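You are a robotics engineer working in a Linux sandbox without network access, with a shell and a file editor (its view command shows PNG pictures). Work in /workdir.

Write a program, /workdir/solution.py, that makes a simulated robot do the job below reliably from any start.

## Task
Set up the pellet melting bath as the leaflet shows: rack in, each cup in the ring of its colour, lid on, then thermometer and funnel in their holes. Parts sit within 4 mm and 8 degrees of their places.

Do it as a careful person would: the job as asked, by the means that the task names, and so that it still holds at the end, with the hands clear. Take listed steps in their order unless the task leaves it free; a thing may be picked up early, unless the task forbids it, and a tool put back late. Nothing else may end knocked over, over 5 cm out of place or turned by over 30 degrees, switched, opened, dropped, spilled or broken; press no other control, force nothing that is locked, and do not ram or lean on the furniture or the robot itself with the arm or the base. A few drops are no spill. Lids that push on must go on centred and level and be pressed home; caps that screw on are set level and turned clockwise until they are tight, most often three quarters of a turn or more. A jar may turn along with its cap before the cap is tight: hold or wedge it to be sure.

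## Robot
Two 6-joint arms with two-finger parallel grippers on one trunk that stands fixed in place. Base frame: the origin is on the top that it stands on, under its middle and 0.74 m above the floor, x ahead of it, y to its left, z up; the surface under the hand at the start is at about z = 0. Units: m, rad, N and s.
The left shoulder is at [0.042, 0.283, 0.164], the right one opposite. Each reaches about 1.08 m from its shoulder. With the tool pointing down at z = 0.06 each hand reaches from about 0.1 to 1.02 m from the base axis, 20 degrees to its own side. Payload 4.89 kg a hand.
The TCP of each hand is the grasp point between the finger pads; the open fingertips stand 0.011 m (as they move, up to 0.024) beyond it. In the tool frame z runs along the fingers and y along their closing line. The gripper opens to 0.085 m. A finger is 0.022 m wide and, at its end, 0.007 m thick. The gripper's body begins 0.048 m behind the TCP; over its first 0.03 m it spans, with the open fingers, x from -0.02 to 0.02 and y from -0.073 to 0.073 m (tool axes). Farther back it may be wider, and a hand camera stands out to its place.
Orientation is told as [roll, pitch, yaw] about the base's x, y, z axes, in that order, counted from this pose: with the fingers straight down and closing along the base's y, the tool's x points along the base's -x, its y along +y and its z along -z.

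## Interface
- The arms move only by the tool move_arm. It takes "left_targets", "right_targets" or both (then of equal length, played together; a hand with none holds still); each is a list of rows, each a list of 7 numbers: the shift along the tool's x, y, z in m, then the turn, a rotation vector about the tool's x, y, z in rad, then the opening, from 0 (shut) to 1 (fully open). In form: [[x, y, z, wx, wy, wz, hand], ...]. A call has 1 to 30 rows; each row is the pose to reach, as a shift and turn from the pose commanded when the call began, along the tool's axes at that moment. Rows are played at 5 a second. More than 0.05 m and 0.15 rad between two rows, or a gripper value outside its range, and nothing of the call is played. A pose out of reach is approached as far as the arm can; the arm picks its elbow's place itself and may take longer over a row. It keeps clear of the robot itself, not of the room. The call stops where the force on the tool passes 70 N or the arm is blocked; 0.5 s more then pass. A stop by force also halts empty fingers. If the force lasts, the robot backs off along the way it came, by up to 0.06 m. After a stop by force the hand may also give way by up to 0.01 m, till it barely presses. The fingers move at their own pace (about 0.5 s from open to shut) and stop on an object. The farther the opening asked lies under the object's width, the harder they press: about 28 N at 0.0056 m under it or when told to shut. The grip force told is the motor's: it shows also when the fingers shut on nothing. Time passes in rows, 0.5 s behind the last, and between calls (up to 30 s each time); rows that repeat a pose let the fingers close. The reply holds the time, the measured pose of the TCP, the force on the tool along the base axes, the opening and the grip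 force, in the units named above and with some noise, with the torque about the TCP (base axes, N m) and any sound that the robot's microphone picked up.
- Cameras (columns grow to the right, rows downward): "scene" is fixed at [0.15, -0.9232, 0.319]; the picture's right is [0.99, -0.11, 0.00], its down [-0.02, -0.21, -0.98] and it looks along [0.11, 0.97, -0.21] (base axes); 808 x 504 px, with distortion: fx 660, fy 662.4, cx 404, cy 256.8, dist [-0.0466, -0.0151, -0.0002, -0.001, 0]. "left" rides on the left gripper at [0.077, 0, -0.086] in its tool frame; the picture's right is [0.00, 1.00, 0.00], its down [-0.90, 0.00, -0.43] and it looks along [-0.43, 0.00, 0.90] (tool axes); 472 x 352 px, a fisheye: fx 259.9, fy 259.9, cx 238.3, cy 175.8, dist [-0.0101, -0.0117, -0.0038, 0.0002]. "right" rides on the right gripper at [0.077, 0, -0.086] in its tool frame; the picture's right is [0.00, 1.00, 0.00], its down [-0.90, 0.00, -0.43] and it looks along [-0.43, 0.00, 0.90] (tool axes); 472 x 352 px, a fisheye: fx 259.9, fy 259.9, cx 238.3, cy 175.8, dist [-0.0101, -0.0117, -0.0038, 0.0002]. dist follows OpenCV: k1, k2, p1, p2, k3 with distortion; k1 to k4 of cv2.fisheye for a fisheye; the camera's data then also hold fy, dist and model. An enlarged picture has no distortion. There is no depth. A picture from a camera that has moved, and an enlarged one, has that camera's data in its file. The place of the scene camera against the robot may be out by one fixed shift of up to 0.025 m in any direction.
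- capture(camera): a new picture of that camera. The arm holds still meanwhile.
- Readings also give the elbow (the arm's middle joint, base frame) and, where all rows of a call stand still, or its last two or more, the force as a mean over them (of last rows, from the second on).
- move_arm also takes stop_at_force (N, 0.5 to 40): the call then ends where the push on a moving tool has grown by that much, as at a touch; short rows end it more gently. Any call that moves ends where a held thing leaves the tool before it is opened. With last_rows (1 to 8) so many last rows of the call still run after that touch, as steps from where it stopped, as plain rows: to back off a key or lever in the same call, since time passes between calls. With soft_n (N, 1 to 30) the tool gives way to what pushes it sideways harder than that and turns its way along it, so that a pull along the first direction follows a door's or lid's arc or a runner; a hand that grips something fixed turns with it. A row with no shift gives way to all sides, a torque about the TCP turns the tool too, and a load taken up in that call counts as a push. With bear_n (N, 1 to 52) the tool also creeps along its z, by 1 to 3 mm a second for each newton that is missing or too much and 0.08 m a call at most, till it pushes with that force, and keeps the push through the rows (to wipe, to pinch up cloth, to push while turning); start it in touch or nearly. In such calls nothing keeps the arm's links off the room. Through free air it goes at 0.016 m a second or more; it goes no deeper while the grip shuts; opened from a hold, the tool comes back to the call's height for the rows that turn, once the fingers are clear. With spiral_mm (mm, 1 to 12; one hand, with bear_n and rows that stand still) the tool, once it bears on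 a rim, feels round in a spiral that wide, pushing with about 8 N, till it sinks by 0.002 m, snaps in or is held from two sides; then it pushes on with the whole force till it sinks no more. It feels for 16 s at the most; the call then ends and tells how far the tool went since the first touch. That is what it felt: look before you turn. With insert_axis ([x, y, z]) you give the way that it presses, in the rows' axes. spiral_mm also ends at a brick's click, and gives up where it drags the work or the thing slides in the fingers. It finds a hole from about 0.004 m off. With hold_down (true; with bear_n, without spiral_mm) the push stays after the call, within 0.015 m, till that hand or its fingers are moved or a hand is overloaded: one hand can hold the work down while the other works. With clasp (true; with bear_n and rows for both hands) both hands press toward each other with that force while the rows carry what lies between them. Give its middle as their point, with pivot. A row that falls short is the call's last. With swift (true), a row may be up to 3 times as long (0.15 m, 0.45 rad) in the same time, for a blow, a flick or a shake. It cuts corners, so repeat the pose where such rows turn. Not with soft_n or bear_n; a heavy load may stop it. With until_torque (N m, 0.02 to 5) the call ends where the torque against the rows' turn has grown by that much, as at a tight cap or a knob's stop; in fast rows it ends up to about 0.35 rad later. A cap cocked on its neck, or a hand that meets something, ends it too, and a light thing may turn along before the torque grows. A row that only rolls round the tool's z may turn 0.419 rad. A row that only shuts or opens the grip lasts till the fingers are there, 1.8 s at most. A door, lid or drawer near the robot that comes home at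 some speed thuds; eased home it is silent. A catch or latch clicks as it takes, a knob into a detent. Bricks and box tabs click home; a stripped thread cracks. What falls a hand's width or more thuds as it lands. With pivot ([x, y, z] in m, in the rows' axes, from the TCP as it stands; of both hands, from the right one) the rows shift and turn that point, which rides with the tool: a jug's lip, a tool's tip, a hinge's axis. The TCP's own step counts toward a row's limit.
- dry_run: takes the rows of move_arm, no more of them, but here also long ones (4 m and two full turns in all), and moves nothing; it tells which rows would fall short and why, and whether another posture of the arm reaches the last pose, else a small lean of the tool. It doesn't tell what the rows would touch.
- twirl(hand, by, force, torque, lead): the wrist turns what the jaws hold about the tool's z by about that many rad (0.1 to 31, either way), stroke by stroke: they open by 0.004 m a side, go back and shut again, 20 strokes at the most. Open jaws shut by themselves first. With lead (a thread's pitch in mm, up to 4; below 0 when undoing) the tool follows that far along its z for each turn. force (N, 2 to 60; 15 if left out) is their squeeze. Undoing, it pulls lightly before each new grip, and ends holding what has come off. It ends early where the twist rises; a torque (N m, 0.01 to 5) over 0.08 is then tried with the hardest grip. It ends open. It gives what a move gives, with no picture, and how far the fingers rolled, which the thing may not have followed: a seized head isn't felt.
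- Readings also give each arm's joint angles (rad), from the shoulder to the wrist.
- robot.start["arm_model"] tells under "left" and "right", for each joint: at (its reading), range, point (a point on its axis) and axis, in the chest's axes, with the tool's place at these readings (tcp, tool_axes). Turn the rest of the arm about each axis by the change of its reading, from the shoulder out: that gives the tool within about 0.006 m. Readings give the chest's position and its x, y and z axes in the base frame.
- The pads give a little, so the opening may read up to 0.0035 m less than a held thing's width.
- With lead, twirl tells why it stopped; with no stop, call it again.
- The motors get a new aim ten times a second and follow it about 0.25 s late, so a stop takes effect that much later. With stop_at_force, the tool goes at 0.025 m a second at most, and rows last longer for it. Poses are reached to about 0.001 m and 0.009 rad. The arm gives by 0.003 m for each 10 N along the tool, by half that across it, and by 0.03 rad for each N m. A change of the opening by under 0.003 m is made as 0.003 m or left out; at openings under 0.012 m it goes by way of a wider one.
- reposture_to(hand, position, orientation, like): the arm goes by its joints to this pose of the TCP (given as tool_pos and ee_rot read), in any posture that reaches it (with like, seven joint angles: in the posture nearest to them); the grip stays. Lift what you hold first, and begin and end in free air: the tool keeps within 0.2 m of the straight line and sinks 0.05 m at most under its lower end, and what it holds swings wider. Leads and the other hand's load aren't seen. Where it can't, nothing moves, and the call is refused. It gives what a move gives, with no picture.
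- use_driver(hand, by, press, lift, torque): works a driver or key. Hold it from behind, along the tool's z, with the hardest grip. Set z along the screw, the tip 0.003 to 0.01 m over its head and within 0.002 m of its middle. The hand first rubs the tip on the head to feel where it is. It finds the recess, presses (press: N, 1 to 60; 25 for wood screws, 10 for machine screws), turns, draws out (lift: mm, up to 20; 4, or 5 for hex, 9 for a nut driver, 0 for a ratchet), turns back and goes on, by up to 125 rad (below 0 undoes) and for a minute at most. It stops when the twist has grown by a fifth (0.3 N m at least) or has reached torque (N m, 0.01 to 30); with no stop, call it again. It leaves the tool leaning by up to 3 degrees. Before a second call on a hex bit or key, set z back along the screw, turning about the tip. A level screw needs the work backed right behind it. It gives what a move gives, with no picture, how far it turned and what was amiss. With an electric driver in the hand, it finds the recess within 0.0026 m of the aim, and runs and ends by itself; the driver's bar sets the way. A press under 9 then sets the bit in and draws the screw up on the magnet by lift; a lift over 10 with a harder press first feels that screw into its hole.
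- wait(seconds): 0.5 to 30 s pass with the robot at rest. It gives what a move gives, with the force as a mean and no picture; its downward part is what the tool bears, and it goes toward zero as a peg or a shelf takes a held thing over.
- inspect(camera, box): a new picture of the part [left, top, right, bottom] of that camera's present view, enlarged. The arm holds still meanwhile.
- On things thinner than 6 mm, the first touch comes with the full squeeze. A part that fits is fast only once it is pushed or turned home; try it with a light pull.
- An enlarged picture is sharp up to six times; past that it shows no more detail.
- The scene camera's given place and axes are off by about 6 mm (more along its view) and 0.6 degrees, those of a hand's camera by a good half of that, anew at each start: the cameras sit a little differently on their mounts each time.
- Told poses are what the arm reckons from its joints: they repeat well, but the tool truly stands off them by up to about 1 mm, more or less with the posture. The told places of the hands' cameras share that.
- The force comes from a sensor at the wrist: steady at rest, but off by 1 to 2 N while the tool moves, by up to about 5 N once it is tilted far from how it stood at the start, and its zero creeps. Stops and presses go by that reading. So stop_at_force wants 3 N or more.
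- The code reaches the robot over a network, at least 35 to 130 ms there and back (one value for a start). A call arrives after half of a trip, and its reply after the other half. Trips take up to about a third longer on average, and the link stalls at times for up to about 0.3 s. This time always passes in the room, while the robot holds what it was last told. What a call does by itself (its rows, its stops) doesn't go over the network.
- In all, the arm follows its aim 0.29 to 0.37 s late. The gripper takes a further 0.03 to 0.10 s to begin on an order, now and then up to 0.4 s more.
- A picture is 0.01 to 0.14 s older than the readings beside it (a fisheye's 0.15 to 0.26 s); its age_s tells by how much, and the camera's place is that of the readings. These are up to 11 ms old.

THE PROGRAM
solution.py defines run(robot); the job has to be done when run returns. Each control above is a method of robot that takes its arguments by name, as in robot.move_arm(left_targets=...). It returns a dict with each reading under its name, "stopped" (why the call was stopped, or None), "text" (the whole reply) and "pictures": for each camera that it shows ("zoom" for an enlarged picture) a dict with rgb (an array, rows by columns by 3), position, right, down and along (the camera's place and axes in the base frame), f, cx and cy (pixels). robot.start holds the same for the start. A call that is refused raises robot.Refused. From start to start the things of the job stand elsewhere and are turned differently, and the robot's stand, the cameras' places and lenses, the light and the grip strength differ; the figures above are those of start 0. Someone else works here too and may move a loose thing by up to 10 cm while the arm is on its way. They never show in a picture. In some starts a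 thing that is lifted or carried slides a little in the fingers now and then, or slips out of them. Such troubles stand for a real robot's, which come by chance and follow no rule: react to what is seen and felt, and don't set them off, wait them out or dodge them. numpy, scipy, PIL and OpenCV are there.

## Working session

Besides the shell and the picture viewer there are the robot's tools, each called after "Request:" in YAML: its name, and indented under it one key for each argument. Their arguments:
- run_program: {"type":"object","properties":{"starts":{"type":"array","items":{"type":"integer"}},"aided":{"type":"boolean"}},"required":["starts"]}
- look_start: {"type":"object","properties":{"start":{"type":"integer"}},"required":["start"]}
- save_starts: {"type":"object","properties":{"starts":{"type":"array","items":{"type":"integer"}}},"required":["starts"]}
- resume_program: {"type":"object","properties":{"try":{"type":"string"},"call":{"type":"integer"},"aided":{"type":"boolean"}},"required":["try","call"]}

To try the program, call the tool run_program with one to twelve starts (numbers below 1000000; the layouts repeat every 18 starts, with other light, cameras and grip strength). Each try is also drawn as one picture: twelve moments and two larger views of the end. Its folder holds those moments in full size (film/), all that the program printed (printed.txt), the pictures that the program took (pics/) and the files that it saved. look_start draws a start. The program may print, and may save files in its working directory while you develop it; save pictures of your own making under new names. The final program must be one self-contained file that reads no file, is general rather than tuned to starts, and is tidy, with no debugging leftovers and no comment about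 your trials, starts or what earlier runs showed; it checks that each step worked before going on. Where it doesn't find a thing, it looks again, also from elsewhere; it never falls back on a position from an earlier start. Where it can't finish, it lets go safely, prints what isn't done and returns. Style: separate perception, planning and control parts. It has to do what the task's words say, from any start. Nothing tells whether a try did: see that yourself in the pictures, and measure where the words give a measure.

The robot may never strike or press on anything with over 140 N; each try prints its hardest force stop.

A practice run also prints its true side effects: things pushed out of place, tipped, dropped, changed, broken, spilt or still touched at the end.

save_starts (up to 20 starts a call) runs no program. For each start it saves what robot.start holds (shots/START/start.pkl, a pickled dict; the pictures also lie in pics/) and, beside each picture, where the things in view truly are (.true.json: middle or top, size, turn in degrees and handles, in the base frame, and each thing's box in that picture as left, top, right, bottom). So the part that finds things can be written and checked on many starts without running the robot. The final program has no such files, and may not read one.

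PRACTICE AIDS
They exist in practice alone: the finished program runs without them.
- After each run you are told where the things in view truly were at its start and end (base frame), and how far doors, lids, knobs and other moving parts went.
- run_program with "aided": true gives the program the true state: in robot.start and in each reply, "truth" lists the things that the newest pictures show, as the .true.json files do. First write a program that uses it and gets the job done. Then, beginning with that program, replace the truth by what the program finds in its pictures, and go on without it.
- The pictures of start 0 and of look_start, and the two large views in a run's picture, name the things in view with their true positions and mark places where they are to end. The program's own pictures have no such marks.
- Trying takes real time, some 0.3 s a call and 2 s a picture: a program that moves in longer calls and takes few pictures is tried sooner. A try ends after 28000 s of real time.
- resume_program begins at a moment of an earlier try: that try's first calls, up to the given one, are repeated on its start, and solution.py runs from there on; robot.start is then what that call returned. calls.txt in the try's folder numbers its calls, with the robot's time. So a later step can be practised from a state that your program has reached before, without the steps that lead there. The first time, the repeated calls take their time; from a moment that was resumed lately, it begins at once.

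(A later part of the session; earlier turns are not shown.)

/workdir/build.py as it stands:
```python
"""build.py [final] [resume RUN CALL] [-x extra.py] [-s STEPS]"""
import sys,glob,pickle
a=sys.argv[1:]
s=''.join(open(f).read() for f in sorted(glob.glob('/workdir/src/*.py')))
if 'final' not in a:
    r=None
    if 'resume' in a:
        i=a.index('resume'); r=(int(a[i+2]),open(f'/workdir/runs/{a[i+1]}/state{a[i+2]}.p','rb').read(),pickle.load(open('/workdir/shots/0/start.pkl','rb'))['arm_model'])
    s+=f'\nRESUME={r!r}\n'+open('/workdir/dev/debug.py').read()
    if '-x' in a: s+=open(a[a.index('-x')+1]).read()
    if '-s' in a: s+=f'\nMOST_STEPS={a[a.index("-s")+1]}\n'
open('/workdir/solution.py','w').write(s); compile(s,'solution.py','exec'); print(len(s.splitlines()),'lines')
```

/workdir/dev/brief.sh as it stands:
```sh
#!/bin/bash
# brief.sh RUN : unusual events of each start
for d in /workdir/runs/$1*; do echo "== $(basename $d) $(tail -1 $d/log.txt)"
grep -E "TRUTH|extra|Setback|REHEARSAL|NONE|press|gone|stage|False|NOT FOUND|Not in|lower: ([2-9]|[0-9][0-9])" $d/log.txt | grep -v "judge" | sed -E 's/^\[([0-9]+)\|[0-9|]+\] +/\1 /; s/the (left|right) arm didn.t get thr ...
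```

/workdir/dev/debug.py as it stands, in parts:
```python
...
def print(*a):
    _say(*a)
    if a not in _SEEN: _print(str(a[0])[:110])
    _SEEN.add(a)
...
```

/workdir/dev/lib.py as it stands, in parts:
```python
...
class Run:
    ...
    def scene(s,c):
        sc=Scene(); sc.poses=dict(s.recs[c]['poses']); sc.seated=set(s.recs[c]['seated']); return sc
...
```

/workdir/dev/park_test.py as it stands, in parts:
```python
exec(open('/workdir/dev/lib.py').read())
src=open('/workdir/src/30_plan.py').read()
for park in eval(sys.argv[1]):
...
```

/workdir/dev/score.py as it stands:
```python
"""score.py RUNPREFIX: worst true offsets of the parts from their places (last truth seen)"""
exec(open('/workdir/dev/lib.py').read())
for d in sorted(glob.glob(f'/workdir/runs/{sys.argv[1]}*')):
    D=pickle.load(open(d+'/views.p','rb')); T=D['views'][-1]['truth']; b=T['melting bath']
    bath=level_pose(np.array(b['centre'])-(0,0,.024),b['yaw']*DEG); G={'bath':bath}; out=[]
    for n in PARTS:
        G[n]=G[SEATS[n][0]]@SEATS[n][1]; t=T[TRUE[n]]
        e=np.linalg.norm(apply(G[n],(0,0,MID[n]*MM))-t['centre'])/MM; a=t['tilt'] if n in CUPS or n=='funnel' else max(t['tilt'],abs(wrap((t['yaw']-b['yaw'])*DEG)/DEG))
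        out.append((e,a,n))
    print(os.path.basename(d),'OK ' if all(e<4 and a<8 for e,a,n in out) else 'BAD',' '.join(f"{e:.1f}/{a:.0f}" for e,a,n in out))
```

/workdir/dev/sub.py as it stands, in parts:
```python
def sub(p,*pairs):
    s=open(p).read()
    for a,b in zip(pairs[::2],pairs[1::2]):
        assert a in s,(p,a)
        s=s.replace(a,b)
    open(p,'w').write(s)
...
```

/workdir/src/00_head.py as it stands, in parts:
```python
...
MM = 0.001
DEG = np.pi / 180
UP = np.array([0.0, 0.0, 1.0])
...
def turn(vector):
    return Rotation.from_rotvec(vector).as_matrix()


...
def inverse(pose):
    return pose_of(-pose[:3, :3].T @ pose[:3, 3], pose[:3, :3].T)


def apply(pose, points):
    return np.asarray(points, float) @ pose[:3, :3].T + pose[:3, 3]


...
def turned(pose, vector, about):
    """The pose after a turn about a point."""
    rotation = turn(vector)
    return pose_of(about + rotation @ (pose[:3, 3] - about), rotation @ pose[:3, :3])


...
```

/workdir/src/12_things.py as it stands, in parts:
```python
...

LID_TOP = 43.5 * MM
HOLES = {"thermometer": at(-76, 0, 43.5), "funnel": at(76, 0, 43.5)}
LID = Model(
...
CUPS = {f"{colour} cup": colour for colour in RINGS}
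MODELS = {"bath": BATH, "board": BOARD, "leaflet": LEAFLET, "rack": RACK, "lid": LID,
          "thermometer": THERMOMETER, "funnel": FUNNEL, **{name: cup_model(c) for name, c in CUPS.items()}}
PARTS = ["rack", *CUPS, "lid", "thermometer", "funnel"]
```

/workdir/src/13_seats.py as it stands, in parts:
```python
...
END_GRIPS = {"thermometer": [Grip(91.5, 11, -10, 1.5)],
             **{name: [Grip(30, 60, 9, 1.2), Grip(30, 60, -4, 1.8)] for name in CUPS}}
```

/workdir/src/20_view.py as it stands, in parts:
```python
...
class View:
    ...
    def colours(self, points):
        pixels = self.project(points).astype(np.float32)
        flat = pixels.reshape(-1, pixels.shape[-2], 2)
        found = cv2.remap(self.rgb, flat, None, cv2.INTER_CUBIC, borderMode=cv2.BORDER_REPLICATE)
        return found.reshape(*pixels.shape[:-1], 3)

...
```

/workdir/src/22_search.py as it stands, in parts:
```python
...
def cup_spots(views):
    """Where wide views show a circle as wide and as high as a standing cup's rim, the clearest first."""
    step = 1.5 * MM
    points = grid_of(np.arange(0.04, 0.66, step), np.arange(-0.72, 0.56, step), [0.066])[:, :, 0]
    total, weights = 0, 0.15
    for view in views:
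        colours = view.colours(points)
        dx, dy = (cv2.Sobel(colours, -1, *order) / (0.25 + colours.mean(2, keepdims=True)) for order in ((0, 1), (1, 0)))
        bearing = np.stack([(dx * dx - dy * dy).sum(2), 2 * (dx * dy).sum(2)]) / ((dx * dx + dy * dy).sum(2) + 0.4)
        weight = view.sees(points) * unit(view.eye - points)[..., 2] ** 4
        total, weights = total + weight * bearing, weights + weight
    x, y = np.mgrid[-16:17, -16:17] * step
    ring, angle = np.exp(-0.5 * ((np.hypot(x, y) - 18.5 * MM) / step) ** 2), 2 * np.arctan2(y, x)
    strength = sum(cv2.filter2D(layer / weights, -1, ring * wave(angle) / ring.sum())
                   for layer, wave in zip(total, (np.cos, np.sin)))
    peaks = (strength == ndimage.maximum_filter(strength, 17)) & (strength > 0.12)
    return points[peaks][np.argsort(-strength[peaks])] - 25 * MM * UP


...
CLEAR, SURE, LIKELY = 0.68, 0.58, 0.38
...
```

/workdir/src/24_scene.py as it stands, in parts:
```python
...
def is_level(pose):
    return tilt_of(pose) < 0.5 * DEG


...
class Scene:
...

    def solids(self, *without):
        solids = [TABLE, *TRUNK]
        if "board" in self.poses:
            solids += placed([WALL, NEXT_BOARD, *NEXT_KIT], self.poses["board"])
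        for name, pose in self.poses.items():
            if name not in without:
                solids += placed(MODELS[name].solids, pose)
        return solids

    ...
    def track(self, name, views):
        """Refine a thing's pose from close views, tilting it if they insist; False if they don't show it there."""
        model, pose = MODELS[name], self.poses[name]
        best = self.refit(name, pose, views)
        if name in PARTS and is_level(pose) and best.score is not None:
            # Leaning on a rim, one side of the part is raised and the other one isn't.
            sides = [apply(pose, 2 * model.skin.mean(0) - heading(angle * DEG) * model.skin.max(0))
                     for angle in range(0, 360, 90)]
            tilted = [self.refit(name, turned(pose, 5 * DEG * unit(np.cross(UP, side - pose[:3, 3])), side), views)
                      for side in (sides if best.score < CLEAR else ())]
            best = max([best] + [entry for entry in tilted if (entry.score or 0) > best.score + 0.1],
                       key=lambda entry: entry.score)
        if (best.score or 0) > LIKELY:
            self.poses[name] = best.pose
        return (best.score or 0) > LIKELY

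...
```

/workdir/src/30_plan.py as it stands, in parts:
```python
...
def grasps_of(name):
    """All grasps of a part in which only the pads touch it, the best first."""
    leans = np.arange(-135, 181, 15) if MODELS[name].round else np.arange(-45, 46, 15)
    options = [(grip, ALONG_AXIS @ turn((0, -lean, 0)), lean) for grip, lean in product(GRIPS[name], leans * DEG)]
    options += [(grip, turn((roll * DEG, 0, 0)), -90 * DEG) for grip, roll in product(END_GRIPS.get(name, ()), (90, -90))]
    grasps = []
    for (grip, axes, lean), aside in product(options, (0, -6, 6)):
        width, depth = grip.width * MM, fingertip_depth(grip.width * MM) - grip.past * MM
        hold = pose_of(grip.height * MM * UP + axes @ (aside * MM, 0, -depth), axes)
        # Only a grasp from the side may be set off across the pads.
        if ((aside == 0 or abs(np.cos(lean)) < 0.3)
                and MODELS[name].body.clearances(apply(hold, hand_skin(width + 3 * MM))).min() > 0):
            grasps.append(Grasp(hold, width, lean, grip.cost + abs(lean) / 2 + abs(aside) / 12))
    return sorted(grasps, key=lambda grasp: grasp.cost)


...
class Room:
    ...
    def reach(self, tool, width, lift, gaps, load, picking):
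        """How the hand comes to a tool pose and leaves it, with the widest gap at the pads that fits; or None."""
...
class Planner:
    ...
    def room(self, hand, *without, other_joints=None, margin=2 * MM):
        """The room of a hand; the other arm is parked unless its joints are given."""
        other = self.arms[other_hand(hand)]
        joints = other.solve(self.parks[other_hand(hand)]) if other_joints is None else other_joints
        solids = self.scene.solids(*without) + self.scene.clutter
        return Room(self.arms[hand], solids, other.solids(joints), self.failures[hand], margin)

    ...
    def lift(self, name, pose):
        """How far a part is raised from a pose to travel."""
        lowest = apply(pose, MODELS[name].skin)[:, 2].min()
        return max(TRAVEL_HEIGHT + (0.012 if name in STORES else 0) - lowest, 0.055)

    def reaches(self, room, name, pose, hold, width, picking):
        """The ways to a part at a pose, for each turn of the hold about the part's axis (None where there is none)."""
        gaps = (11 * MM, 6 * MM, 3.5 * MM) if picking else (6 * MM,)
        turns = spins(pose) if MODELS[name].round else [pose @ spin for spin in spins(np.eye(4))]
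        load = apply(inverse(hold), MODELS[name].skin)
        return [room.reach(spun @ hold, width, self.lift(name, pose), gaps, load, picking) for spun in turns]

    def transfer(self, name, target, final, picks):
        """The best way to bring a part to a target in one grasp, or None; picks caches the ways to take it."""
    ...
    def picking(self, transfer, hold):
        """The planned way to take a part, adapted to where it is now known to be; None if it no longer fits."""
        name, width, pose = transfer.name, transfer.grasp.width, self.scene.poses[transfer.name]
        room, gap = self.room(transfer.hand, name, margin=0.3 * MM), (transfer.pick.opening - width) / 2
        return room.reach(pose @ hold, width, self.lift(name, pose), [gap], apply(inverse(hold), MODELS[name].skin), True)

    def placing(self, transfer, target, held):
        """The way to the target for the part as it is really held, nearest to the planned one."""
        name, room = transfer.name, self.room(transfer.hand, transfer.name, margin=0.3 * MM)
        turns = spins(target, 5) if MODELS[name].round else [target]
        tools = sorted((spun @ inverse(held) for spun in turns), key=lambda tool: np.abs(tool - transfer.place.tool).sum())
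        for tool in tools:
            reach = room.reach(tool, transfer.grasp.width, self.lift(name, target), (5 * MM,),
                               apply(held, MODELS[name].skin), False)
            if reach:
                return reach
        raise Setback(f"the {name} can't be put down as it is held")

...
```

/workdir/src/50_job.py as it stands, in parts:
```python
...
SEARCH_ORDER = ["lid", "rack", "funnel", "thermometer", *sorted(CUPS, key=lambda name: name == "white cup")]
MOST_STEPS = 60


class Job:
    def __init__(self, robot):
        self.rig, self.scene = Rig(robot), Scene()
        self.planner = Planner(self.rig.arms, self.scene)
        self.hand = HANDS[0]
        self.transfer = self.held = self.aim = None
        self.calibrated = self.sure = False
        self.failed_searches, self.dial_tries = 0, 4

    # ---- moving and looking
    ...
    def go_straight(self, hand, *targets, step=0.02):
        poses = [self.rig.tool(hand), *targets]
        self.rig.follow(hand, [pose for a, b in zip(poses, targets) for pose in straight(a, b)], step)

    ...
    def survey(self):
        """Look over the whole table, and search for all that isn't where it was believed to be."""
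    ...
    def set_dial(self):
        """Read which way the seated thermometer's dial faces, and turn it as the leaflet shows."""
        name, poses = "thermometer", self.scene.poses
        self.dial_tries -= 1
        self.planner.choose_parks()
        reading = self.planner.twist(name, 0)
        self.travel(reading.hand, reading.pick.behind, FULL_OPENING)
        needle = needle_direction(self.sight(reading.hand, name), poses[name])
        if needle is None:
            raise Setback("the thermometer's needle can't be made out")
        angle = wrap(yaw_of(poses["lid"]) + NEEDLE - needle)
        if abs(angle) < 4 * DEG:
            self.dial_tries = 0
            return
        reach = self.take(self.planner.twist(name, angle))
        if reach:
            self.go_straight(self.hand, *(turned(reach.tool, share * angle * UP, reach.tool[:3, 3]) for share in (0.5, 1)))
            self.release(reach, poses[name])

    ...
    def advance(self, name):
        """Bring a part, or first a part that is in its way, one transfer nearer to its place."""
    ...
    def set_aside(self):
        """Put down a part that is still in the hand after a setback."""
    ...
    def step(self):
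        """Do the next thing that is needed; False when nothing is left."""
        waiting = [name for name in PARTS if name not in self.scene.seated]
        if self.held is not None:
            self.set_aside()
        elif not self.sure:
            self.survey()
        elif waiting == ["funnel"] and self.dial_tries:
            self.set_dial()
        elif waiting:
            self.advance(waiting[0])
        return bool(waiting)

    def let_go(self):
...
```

```bash
cd /workdir && cat dev/sub.py && cat > dev/e1.py <<'E'
exec(open('/workdir/dev/sub.py').read())
sub('12_things.py','LID_TOP = 43.5 * MM\n','')
sub('22_search.py','''        dx, dy = (cv2.Sobel(colours, -1, *order) / (0.25 + colours.mean(2, keepdims=True)) for order in ((0, 1), (1, 0)))
''','''        brightness = 0.25 + colours.mean(2, keepdims=True)
        dx, dy = (cv2.Sobel(colours, -1, *order) / brightness for order in ((0, 1), (1, 0)))
''')
sub('30_plan.py','''    options += [(grip, turn((roll * DEG, 0, 0)), -90 * DEG) for grip, roll in product(END_GRIPS.get(name, ()), (90, -90))]
''','''    options += [(grip, turn((roll * DEG, 0, 0)), -90 * DEG) for grip in END_GRIPS.get(name, ()) for roll in (90, -90)]
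''')
sub('30_plan.py','''        return room.reach(pose @ hold, width, self.lift(name, pose), [gap], apply(inverse(hold), MODELS[name].skin), True)
''','''        load = apply(inverse(hold), MODELS[name].skin)
        return room.reach(pose @ hold, width, self.lift(name, pose), [gap], load, True)
''')
sub('30_plan.py','''        tools = sorted((spun @ inverse(held) for spun in turns), key=lambda tool: np.abs(tool - transfer.place.tool).sum())
        for tool in tools:
''','''        tools = [spun @ inverse(held) for spun in turns]
        for tool in sorted(tools, key=lambda option: np.abs(option - transfer.place.tool).sum()):
''')
sub('50_job.py','''            self.go_straight(self.hand, *(turned(reach.tool, share * angle * UP, reach.tool[:3, 3]) for share in (0.5, 1)))
''','''            stages = [turned(reach.tool, share * angle * UP, reach.tool[:3, 3]) for share in (0.5, 1)]
            self.go_straight(self.hand, *stages)
''')
sub('24_scene.py','''        if name in PARTS and is_level(pose) and best.score is not None:
            # Leaning on a rim, one side of the part is raised and the other one isn't.
''','''        if name in PARTS and name not in CUPS and is_level(pose) and 0 < (best.score or 0) < CLEAR:
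            # Leaning on a rim, one side of the part is raised and the other one isn't.
''')
sub('24_scene.py','''                      for side in (sides if best.score < CLEAR else ())]
''','''                      for side in sides]
''')
sub('50_job.py','''MOST_STEPS = 60
''','''MOST_STEPS = 60
DIAL_TRIES = 4
''')
sub('50_job.py','''        self.failed_searches, self.dial_tries = 0, 4
''','''        self.failed_searches, self.dial_tries = 0, DIAL_TRIES
''')
sub('50_job.py','''        waiting = [name for name in PARTS if name not in self.scene.seated]
        if self.held is not None:
            self.set_aside()
        elif not self.sure:
            self.survey()
        elif waiting == ["funnel"] and self.dial_tries:
            self.set_dial()
        elif waiting:
            self.advance(waiting[0])
        return bool(waiting)
''','''        waiting = self.scene.waiting()
        if "thermometer" in waiting:
            self.dial_tries = DIAL_TRIES
        if self.held is not None:
            self.set_aside()
        elif not self.sure:
            self.survey()
        elif "thermometer" not in waiting and self.dial_tries:
            self.set_dial()
        elif waiting:
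            self.advance(waiting[0])
        else:
            return False
        return True
''')
sub('50_job.py','''        waiting = [name for name in PARTS if name not in self.scene.seated]
        print(''','''        waiting = self.scene.waiting()
        print(''')
sub('24_scene.py','''    def solids(self, *without):
''','''    def waiting(self):
        """The parts that aren't in their places, in the order of the job."""
        return [name for name in PARTS if name not in self.seated]

    def solids(self, *without):
''')
E
python dev/e1.py && awk 'length>120{print FILENAME":"FNR": "length}' src/*.py; grep -n "def track" -A18 src/24_scene.py | head -22; python build.py
```

```text
def sub(p,*pairs):
    s=open(p).read()
    for a,b in zip(pairs[::2],pairs[1::2]):
        assert a in s,(p,a)
        s=s.replace(a,b)
    open(p,'w').write(s)
def between(p,a,b,new):
    s=open(p).read(); i=s.index(a); j=s.index(b,i+1) if b else len(s)
    open(p,'w').write(s[:i]+new+s[j:])
94:    def track(self, name, views):
95-        """Refine a thing's pose from close views, tilting it if they insist; False if they don't show it there."""
96-        model, pose = MODELS[name], self.poses[name]
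97-        best = self.refit(name, pose, views)
98-        if name in PARTS and is_level(pose) and best.score is not None:
99-            # Leaning on a rim, one side of the part is raised and the other one isn't.
100-            sides = [apply(pose, 2 * model.skin.mean(0) - heading(angle * DEG) * model.skin.max(0))
101-                     for angle in range(0, 360, 90)]
102-            tilted = [self.refit(name, turned(pose, 5 * DEG * unit(np.cross(UP, side - pose[:3, 3])), side), views)
103-                      for side in (sides if best.score < CLEAR else ())]
104-            best = max([best] + [entry for entry in tilted if (entry.score or 0) > best.score + 0.1],
105-                       key=lambda entry: entry.score)
106-        if (best.score or 0) > LIKELY:
107-            self.poses[name] = best.pose
108-        return (best.score or 0) > LIKELY
109-
110:    def track_held(self, name, tool, held, view, swing_):
111-        """A held part's pose in the tool frame, or None. It may have slid, and swung by some degrees."""
112-        model, others, axes, before = MODELS[name], self.obstacles(name), tool[:3, :3], tool @ held
113-
114-        def best_from(starts, spread):
115-            prior = doubt((4, 1, 4), (0.5, spread, spread / 2), axes)
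2284 linesTraceback (most recent call last):
  File "/workdir/dev/e1.py", line 2, in <module>
    sub('12_things.py','LID_TOP = 43.5 * MM\n','')
    ~~~^^^^^^^^^^^^^^^^^^^^^^^^^^^^^^^^^^^^^^^^^^^
  File "<string>", line 2, in sub
FileNotFoundError: [Errno 2] No such file or directory: '12_things.py'
```

```bash
cd /workdir/src && python ../dev/e1.py && cd .. && awk 'length>120{print FILENAME":"FNR": "length}' src/*.py; grep -n "def track" -A14 src/24_scene.py | head -16; python build.py
```

```text
98:    def track(self, name, views):
99-        """Refine a thing's pose from close views, tilting it if they insist; False if they don't show it there."""
100-        model, pose = MODELS[name], self.poses[name]
101-        best = self.refit(name, pose, views)
102-        if name in PARTS and name not in CUPS and is_level(pose) and 0 < (best.score or 0) < CLEAR:
103-            # Leaning on a rim, one side of the part is raised and the other one isn't.
104-            sides = [apply(pose, 2 * model.skin.mean(0) - heading(angle * DEG) * model.skin.max(0))
105-                     for angle in range(0, 360, 90)]
106-            tilted = [self.refit(name, turned(pose, 5 * DEG * unit(np.cross(UP, side - pose[:3, 3])), side), views)
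107-                      for side in sides]
108-            best = max([best] + [entry for entry in tilted if (entry.score or 0) > best.score + 0.1],
109-                       key=lambda entry: entry.score)
110-        if (best.score or 0) > LIKELY:
111-            self.poses[name] = best.pose
112-        return (best.score or 0) > LIKELY
--
2295 lines
```

Request:
run_program:
  starts: [112,113,114,115,116,117,118,119,120,121,122,123]
  aided: true

```text
start 112: the program ran to its end; ended at 475 s after 302 calls; force stops 0; side effects: none; picture: runs/022_start112/film.png
truly, at the start (base frame, m): cup rack middle [0.324, 0.227, 0.039], turned -17.0 degrees; brown pellet cup middle [0.159, 0.003, 0.039], turned 89.0 degrees; yellow pellet cup middle [0.154, -0.251, 0.039], turned 16.0 degrees; black pellet cup middle [0.173, -0.314, 0.039], turned 44.0 degrees; bath lid middle [0.296, -0.35, 0.042], turned -90.0 degrees; dial thermometer middle [0.188, 0.195, 0.062], turned -90.0 degrees; filling funnel middle [0.188, 0.1, 0.068], turned -90.0 degrees; bath leaflet middle [0.503, -0.202, 0.133], turned -92.0 degrees; red-jointed horn segment middle [0.363, -0.53, 0.026], turned -109.0 degrees
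truly, at the end (base frame, m): bath lid middle [0.296, -0.104, 0.083], turned -90.0 degrees; dial thermometer middle [0.297, -0.028, 0.076], turned -90.0 degrees; filling funnel middle [0.296, -0.18, 0.082], turned -137.0 degrees; bath leaflet middle [0.503, -0.202, 0.133], turned -92.0 degrees; red-jointed horn segment middle [0.363, -0.53, 0.026], turned -109.0 degrees
The bath is set up.

start 113: the program ran to its end; ended at 617 s after 368 calls; force stops 0; side effects: none; picture: runs/022_start113/film.png
truly, at the start (base frame, m): cup rack middle [0.378, 0.182, 0.039], turned 49.0 degrees; white pellet cup middle [0.217, -0.4, 0.039], turned -85.0 degrees; brown pellet cup middle [0.234, -0.092, 0.039], turned -15.0 degrees; yellow pellet cup middle [0.223, -0.253, 0.039], turned 48.0 degrees; black pellet cup middle [0.235, -0.19, 0.039], turned -90.0 degrees; bath lid middle [0.346, -0.35, 0.042], turned -90.0 degrees; dial thermometer middle [0.208, 0.229, 0.015], turned -166.0 degrees; filling funnel middle [0.238, 0.1, 0.068], turned -90.0 degrees; bath leaflet middle [0.616, -0.154, 0.133], turned -91.0 degrees; melting bath middle [0.346, -0.105, 0.033], turned -90.0 degrees; bath board middle [0.31, -0.105, 0.04], turned -90.0 degrees; red-jointed horn segment middle [0.413, -0.531, 0.026], turned -109.0 degrees
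truly, at the end (base frame, m): bath lid middle [0.346, -0.105, 0.083], turned -90.0 degrees; dial thermometer middle [0.346, -0.029, 0.076], turned -90.0 degrees; filling funnel middle [0.347, -0.181, 0.082], turned -137.0 degrees; red-jointed horn segment middle [0.413, -0.531, 0.026], turned -109.0 degrees; red-jointed horn segment middle [0.324, -0.569, 0.027], turned -62.0 degrees
Setback: the left arm didn't get through: stopped in row 12 (left hand): the held thing left the tool; the com
The bath is set up.

start 114: the program ran to its end; ended at 445 s after 295 calls; force stops 0; side effects: none; picture: runs/022_start114/film.png
truly, at the start (base frame, m): cup rack middle [0.35, 0.18, 0.043], turned -90.0 degrees; white pellet cup middle [0.204, -0.376, 0.039], turned 116.0 degrees; brown pellet cup middle [0.202, -0.002, 0.039], turned -102.0 degrees; yellow pellet cup middle [0.235, -0.215, 0.039], turned -90.0 degrees; black pellet cup middle [0.224, -0.109, 0.039], turned 103.0 degrees; bath lid middle [0.346, -0.3, 0.042], turned -90.0 degrees; dial thermometer middle [0.286, 0.311, 0.015], turned -59.0 degrees; filling funnel middle [0.238, 0.15, 0.068], turned -90.0 degrees; bath leaflet middle [0.545, -0.135, 0.133], turned -92.0 degrees; melting bath middle [0.346, -0.055, 0.033], turned -90.0 degrees; bath board middle [0.31, -0.055, 0.04], turned -90.0 degrees
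truly, at the end (base frame, m): bath lid middle [0.346, -0.054, 0.083], turned -90.0 degrees; dial thermometer middle [0.346, 0.02, 0.076], turned -89.0 degrees; filling funnel middle [0.346, -0.13, 0.082], turned -105.0 degrees; red-jointed horn segment middle [0.413, -0.481, 0.026], turned -109.0 degrees; red-jointed horn segment middle [0.324, -0.519, 0.027], turned -62.0 degrees; bath leaflet middle [0.545, -0.135, 0.133], turned -92.0 degrees; red-jointed horn segment middle [0.415, -0.57, 0.027], turned -81.0 degrees
The bath is set up.

start 115: the program ran to its end; ended at 726 s after 454 calls; force stops 0; side effects: none; picture: runs/022_start115/film.png
truly, at the start (base frame, m): cup rack middle [0.379, 0.019, 0.043], turned -54.0 degrees; white pellet cup middle [0.215, -0.389, 0.039], turned -36.0 degrees; brown pellet cup middle [0.215, -0.085, 0.039], turned -168.0 degrees; yellow pellet cup middle [0.219, -0.194, 0.039], turned -62.0 degrees; black pellet cup middle [0.159, -0.279, 0.019], turned 90.0 degrees; bath lid middle [0.346, -0.45, 0.042], turned -90.0 degrees; dial thermometer middle [0.199, 0.137, 0.015], turned 135.0 degrees; filling funnel middle [0.238, 0.0, 0.068], turned -90.0 degrees; red-jointed horn tip middle [0.333, -0.767, 0.036], turned -125.0 degrees; red-jointed horn segment middle [0.325, -0.669, 0.027], turned -62.0 degrees; red-jointed horn segment middle [0.415, -0.72, 0.027], turned -81.0 degrees; red-jointed horn segment middle [0.413, -0.63, 0.026], turned -109.0 degrees; red-jointed horn segment middle [0.245, -0.696, 0.026], turned -104.0 degrees; red-jointed horn segment middle [0.411, -0.806, 0.026], turned -64.0 degrees; red-jointed horn segment middle [0.245, -0.786, 0.027], turned -71.0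 degrees; bath leaflet middle [0.591, -0.21, 0.133], turned -90.0 degrees
truly, at the end (base frame, m): bath lid middle [0.347, -0.205, 0.083], turned -90.0 degrees; dial thermometer middle [0.346, -0.13, 0.076], turned -91.0 degrees; filling funnel middle [0.347, -0.281, 0.082], turned -135.0 degrees; bath leaflet middle [0.591, -0.21, 0.133], turned -90.0 degrees; melting bath middle [0.346, -0.205, 0.033], turned -90.0 degrees
Setback: the right arm didn't get through: stopped in row 8 (right hand): the held thing left the tool; the co
Setback: the left arm didn't get through: stopped in row 7 (left hand): the held thing left the tool; the comm
The bath is set up.

start 116: the program ran to its end; ended at 784 s after 506 calls; force stops 0; side effects: none; picture: runs/022_start116/film.png
truly, at the start (base frame, m): cup rack middle [0.339, 0.114, 0.039], turned 0.0 degrees; white pellet cup middle [0.155, -0.337, 0.039], turned 6.0 degrees; brown pellet cup middle [0.162, 0.053, 0.039], turned -124.0 degrees; yellow pellet cup middle [0.19, -0.147, 0.039], turned 26.0 degrees; black pellet cup middle [0.18, -0.078, 0.039], turned 108.0 degrees; bath lid middle [0.296, -0.3, 0.042], turned -90.0 degrees; dial thermometer middle [0.201, 0.287, 0.017], turned 32.0 degrees; filling funnel middle [0.188, 0.15, 0.068], turned -90.0 degrees; bath leaflet middle [0.56, -0.024, 0.133], turned -91.0 degrees; melting bath middle [0.296, -0.055, 0.033], turned -90.0 degrees; bath board middle [0.26, -0.055, 0.04], turned -90.0 degrees
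truly, at the end (base frame, m): bath lid middle [0.295, -0.056, 0.083], turned -90.0 degrees; dial thermometer middle [0.295, 0.02, 0.076], turned -90.0 degrees; filling funnel middle [0.294, -0.132, 0.082], turned -107.0 degrees; red-jointed horn segment middle [0.363, -0.481, 0.026], turned -109.0 degrees; red-jointed horn segment middle [0.274, -0.519, 0.027], turned -62.0 degrees; red-jointed horn segment middle [0.365, -0.57, 0.027], turned -81.0 degrees
Setback: the yellow cup isn't where it should be
Setback: the left arm didn't get through: stopped in row 9 (left hand): the held thing left the tool; the comm
Setback: the funnel can't be put down as it is held
Setback: the left arm didn't get through: it fell short
Setback: the funnel has left the hand
The bath is set up.

start 117: the program ran to its end; ended at 518 s after 316 calls; force stops 0; side effects: none; picture: runs/022_start117/film.png
truly, at the start (base frame, m): cup rack middle [0.376, 0.181, 0.043], turned 89.0 degrees; white pellet cup middle [0.231, -0.44, 0.039], turned -26.0 degrees; brown pellet cup middle [0.203, 0.022, 0.039], turned 50.0 degrees; yellow pellet cup middle [0.207, -0.088, 0.039], turned -178.0 degrees; black pellet cup middle [0.205, -0.193, 0.039], turned -79.0 degrees; bath lid middle [0.346, -0.35, 0.042], turned -90.0 degrees; dial thermometer middle [0.169, 0.293, 0.011], turned 169.0 degrees; filling funnel middle [0.238, 0.1, 0.068], turned -90.0 degrees; bath leaflet middle [0.603, -0.012, 0.133], turned -89.0 degrees; melting bath middle [0.346, -0.105, 0.033], turned -90.0 degrees; bath board middle [0.31, -0.105, 0.04], turned -90.0 degrees
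truly, at the end (base frame, m): bath lid middle [0.346, -0.105, 0.083], turned -90.0 degrees; dial thermometer middle [0.346, -0.029, 0.076], turned -90.0 degrees; filling funnel middle [0.346, -0.181, 0.082], turned -136.0 degrees; red-jointed horn segment middle [0.413, -0.531, 0.026], turned -109.0 degrees; red-jointed horn segment middle [0.324, -0.569, 0.027], turned -62.0 degrees
The bath is set up.

start 118: the program ran to its end; ended at 510 s after 326 calls; force stops 0; side effects: none; picture: runs/022_start118/film.png
truly, at the start (base frame, m): cup rack middle [0.358, 0.206, 0.039], turned -107.0 degrees; white pellet cup middle [0.235, -0.34, 0.039], turned -90.0 degrees; brown pellet cup middle [0.237, -0.038, 0.039], turned 136.0 degrees; yellow pellet cup middle [0.235, -0.265, 0.039], turned -90.0 degrees; black pellet cup middle [0.235, -0.16, 0.039], turned -74.0 degrees; bath lid middle [0.346, -0.35, 0.042], turned -90.0 degrees; dial thermometer middle [0.205, 0.171, 0.047], turned 155.0 degrees; filling funnel middle [0.238, 0.1, 0.068], turned -90.0 degrees; bath leaflet middle [0.582, -0.099, 0.133], turned -93.0 degrees; melting bath middle [0.346, -0.105, 0.033], turned -90.0 degrees; bath board middle [0.31, -0.105, 0.04], turned -90.0 degrees
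truly, at the end (base frame, m): bath lid middle [0.346, -0.105, 0.083], turned -90.0 degrees; dial thermometer middle [0.347, -0.03, 0.076], turned -89.0 degrees; filling funnel middle [0.346, -0.182, 0.082], turned -137.0 degrees; red-jointed horn segment middle [0.413, -0.531, 0.026], turned -109.0 degrees; red-jointed horn segment middle [0.324, -0.569, 0.027], turned -62.0 degrees
Setback: the white cup isn't where it should be
The bath is set up.

start 119: the program ran to its end; ended at 496 s after 325 calls; force stops 0; side effects: none; picture: runs/022_start119/film.png
truly, at the start (base frame, m): cup rack middle [0.35, 0.23, 0.043], turned -90.0 degrees; white pellet cup middle [0.237, 0.018, 0.039], turned 27.0 degrees; brown pellet cup middle [0.246, 0.139, 0.039], turned -107.0 degrees; yellow pellet cup middle [0.201, -0.081, 0.039], turned 91.0 degrees; black pellet cup middle [0.206, -0.313, 0.039], turned -40.0 degrees; bath lid middle [0.346, -0.25, 0.042], turned -90.0 degrees; dial thermometer middle [0.437, 0.241, 0.03], turned 151.0 degrees; filling funnel middle [0.238, 0.2, 0.068], turned -90.0 degrees; bath leaflet middle [0.556, -0.075, 0.133], turned -83.0 degrees; melting bath middle [0.346, -0.005, 0.033], turned -90.0 degrees; bath board middle [0.31, -0.005, 0.04], turned -90.0 degrees
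truly, at the end (base frame, m): bath lid middle [0.346, -0.005, 0.083], turned -90.0 degrees; dial thermometer middle [0.347, 0.072, 0.076], turned -89.0 degrees; filling funnel middle [0.345, -0.081, 0.082], turned -120.0 degrees; red-jointed horn segment middle [0.413, -0.431, 0.026], turned -109.0 degrees; red-jointed horn segment middle [0.324, -0.469, 0.027], turned -62.0 degrees; red-jointed horn segment middle [0.415, -0.52, 0.027], turned -81.0 degrees; red-jointed horn tip middle [0.333, -0.567, 0.036], turned -125.0 degrees; red-jointed horn segment middle [0.245, -0.496, 0.026], turned -104.0 degrees
The bath is set up.

start 120: the program ran to its end; ended at 491 s after 301 calls; force stops 0; side effects: none; picture: runs/022_start120/film.png
truly, at the start (base frame, m): cup rack middle [0.394, 0.092, 0.039], turned -172.0 degrees; white pellet cup middle [0.201, -0.062, 0.039], turned -6.0 degrees; brown pellet cup middle [0.219, 0.001, 0.039], turned 14.0 degrees; yellow pellet cup middle [0.208, -0.316, 0.039], turned 155.0 degrees; black pellet cup middle [0.458, -0.276, 0.03], turned -82.0 degrees; bath lid middle [0.346, -0.35, 0.042], turned -90.0 degrees; dial thermometer middle [0.213, 0.215, 0.015], turned -64.0 degrees; filling funnel middle [0.238, 0.1, 0.068], turned -90.0 degrees; bath leaflet middle [0.605, -0.09, 0.133], turned -90.0 degrees; melting bath middle [0.346, -0.105, 0.033], turned -90.0 degrees; red-jointed horn segment middle [0.413, -0.531, 0.026], turned -109.0 degrees; bath board middle [0.31, -0.105, 0.04], turned -90.0 degrees
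truly, at the end (base frame, m): bath lid middle [0.347, -0.105, 0.083], turned -90.0 degrees; dial thermometer middle [0.347, -0.029, 0.076], turned -90.0 degrees; filling funnel middle [0.347, -0.182, 0.082], turned -136.0 degrees; red-jointed horn segment middle [0.413, -0.531, 0.026], turned -109.0 degrees; red-jointed horn segment middle [0.324, -0.569, 0.027], turned -62.0 degrees
The bath is set up.

start 121: the program ran to its end; ended at 533 s after 313 calls; force stops 0; side effects: none; picture: runs/022_start121/film.png
truly, at the start (base frame, m): cup rack middle [0.393, 0.285, 0.039], turned 130.0 degrees; white pellet cup middle [0.219, -0.265, 0.039], turned -128.0 degrees; brown pellet cup middle [0.227, 0.138, 0.039], turned -25.0 degrees; yellow pellet cup middle [0.265, -0.186, 0.039], turned -73.0 degrees; black pellet cup middle [0.211, 0.034, 0.039], turned -25.0 degrees; bath lid middle [0.398, -0.272, 0.041], turned 105.0 degrees; dial thermometer middle [0.203, 0.288, 0.047], turned 145.0 degrees; filling funnel middle [0.238, 0.2, 0.068], turned -90.0 degrees; bath leaflet middle [0.608, 0.0, 0.133], turned -89.0 degrees; melting bath middle [0.346, -0.005, 0.033], turned -90.0 degrees; bath board middle [0.31, -0.005, 0.04], turned -90.0 degrees
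truly, at the end (base frame, m): bath lid middle [0.346, -0.005, 0.083], turned -90.0 degrees; dial thermometer middle [0.347, 0.071, 0.076], turned -90.0 degrees; filling funnel middle [0.346, -0.08, 0.082], turned -120.0 degrees; red-jointed horn segment middle [0.413, -0.43, 0.026], turned -109.0 degrees; red-jointed horn segment middle [0.325, -0.469, 0.027], turned -62.0 degrees; red-jointed horn segment middle [0.415, -0.52, 0.027], turned -81.0 degrees; red-jointed horn tip middle [0.333, -0.567, 0.036], turned -125.0 degrees; red-jointed horn segment middle [0.245, -0.496, 0.026], turned -104.0 degrees
The bath is set up.

start 122: the program ran to its end; ended at 481 s after 296 calls; force stops 0; side effects: none; picture: runs/022_start122/film.png
truly, at the start (base frame, m): cup rack middle [0.384, 0.17, 0.043], turned -46.0 degrees; white pellet cup middle [0.205, -0.29, 0.039], turned -113.0 degrees; brown pellet cup middle [0.457, 0.003, 0.03], turned -149.0 degrees; yellow pellet cup middle [0.232, -0.391, 0.039], turned -178.0 degrees; black pellet cup middle [0.232, -0.027, 0.039], turned 7.0 degrees; bath lid middle [0.346, -0.3, 0.042], turned -90.0 degrees; dial thermometer middle [0.212, 0.29, 0.016], turned 109.0 degrees; filling funnel middle [0.238, 0.15, 0.068], turned -90.0 degrees; bath leaflet middle [0.616, -0.053, 0.133], turned -91.0 degrees; melting bath middle [0.346, -0.055, 0.033], turned -90.0 degrees; bath board middle [0.31, -0.055, 0.04], turned -90.0 degrees; red-jointed horn segment middle [0.413, -0.481, 0.026], turned -109.0 degrees
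truly, at the end (base frame, m): bath lid middle [0.346, -0.056, 0.083], turned -90.0 degrees; dial thermometer middle [0.346, 0.021, 0.076], turned -90.0 degrees; filling funnel middle [0.346, -0.132, 0.082], turned -105.0 degrees; red-jointed horn segment middle [0.413, -0.481, 0.026], turned -109.0 degrees; red-jointed horn segment middle [0.324, -0.519, 0.027], turned -62.0 degrees; red-jointed horn segment middle [0.415, -0.57, 0.027], turned -81.0 degrees
The bath is set up.

start 123: the program ran to its end; ended at 591 s after 360 calls; force stops 0; side effects: none; picture: runs/022_start123/film.png
truly, at the start (base frame, m): cup rack middle [0.356, 0.244, 0.039], turned -106.0 degrees; white pellet cup middle [0.238, -0.418, 0.039], turned 140.0 degrees; brown pellet cup middle [0.207, -0.097, 0.039], turned 89.0 degrees; yellow pellet cup middle [0.208, -0.345, 0.039], turned 41.0 degrees; black pellet cup middle [0.219, -0.277, 0.039], turned -77.0 degrees; bath lid middle [0.346, -0.35, 0.042], turned -90.0 degrees; dial thermometer middle [0.22, 0.249, 0.015], turned 84.0 degrees; filling funnel middle [0.238, 0.1, 0.068], turned -90.0 degrees; bath leaflet middle [0.571, -0.152, 0.133], turned -85.0 degrees; melting bath middle [0.346, -0.105, 0.033], turned -90.0 degrees
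truly, at the end (base frame, m): bath lid middle [0.345, -0.105, 0.083], turned -90.0 degrees; dial thermometer middle [0.345, -0.029, 0.076], turned -90.0 degrees; filling funnel middle [0.345, -0.181, 0.082], turned -135.0 degrees; red-jointed horn segment middle [0.413, -0.531, 0.026], turned -109.0 degrees; bath leaflet middle [0.571, -0.152, 0.133], turned -85.0 degrees; red-jointed horn segment middle [0.324, -0.569, 0.027], turned -62.0 degrees
Setback: the black cup isn't where it should be
The bath is set up.
```

```bash
cd /workdir && export OMP_NUM_THREADS=1 OPENBLAS_NUM_THREADS=1 && python dev/score.py 022; dev/brief.sh 022_start11[356] 150 40
```

```text
022_start112 OK  1.0/0 1.0/0 1.0/0 0.0/0 0.0/0 1.0/0 1.5/0 1.4/0
022_start113 OK  0.0/0 0.0/0 0.0/0 1.0/0 0.0/0 0.0/0 0.5/0 1.4/0
022_start114 OK  1.0/0 1.0/0 1.4/0 1.0/0 1.0/0 1.0/0 1.1/1 1.4/0
022_start115 OK  0.0/0 0.0/0 0.0/0 1.0/0 0.0/0 1.0/0 1.1/1 1.4/0
022_start116 OK  0.0/0 0.0/0 1.0/0 0.0/0 1.0/0 1.4/0 1.5/0 2.4/0
022_start117 OK  0.0/0 1.4/0 1.0/0 0.0/0 1.0/0 0.0/0 0.5/0 1.0/0
022_start118 OK  0.0/0 0.0/0 1.0/0 0.0/0 1.0/0 0.0/0 1.5/1 1.4/0
022_start119 OK  1.0/0 1.0/0 1.0/0 1.0/0 1.0/0 0.0/0 1.5/1 1.4/0
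022_start120 OK  1.0/0 0.0/0 1.0/0 1.4/0 1.4/0 1.0/0 1.1/0 1.7/0
022_start121 OK  0.0/0 1.0/0 0.0/0 1.0/0 1.4/0 0.0/0 1.1/0 1.4/0
022_start122 OK  1.0/0 0.0/0 1.4/0 1.0/0 0.0/0 1.0/0 0.5/0 1.4/0
022_start123 OK  0.0/0 0.0/0 1.4/0 1.0/0 1.0/0 1.0/0 1.1/0 1.4/0
== 022_start113 [368|70|767] END 616.7
71 Setback: row 12 (left hand): the held thing left the tool
262 PLAN thermometer left stage [245.6 320.    2.3] w=38 lean=90 open=60 cost=4.62 (0.47,0.59)
== 022_start115 [454|104|887] END 726.2
97 Setback: row 8 (right hand): the held thing left the tool
144 PLAN black cup left stage [338.8 121.2  27.6] w=38 lean=105 open=60 cost=6.06 (1.33,0.46)
172 PLAN black cup left stage [480.  119.9   0. ] w=38 lean=45 open=60 cost=2.42 (1.24,0.53)
309 PLAN thermometer left stage [145.6 240.    2.3] w=38 lean=75 open=60 cost=4.15 (1.03,0.05)
348 Setback: row 7 (left hand): the held thing left the tool
== 022_start116 [506|87|1050] END 784.4
81 lower: 10.2 mm left [0.0, -0.2, -1.7] True
89 lower: 12.9 mm left [-0.2, -0.3, -1.4] True
109 TRUTH MOVED yellow pellet cup [0.19, -0.147, 0.039] 0 -> [0.182, -0.176, 0.039] 0
110 track yellow cup False 0.05 err=[ 8.2 28.7  0.2] tilt 0.0/0
110 Setback: the yellow cup isn't where it should be
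171 Setback: row 9 (left hand): the held thing left the tool
241 lower: 24.9 mm left [-0.4, -0.2, -0.6] True
308 PLAN thermometer left stage [241.5 418.5   2.3] w=11 lean=-90 open=33 cost=6.00 (0.96,0.24)
322 extra {'the left upper arm leant on something, up to 5 N': ''}
409 lower: 60.9 mm left [0.1, -0.3, 0.4] True
418 lower: 61.1 mm left [-0.2, 0.0, 0.3] True
419 extra {'the left tool went since the first touch': [-0.0007, 0.0008, -0.0007]}
419 press (10, 3) {'spiral_mm': 4} None
420 lower: 60.3 mm left [0.4, -0.6, 0.0] True
434 lower: 17.2 mm left [0.2, 0.4, -0.9] True
441 Setback: the funnel can't be put down as it is held
446 Setback: the left arm didn't get through: it fell short
451 Setback: the left arm didn't get through: it fell short
456 Setback: the funnel has left the hand
```

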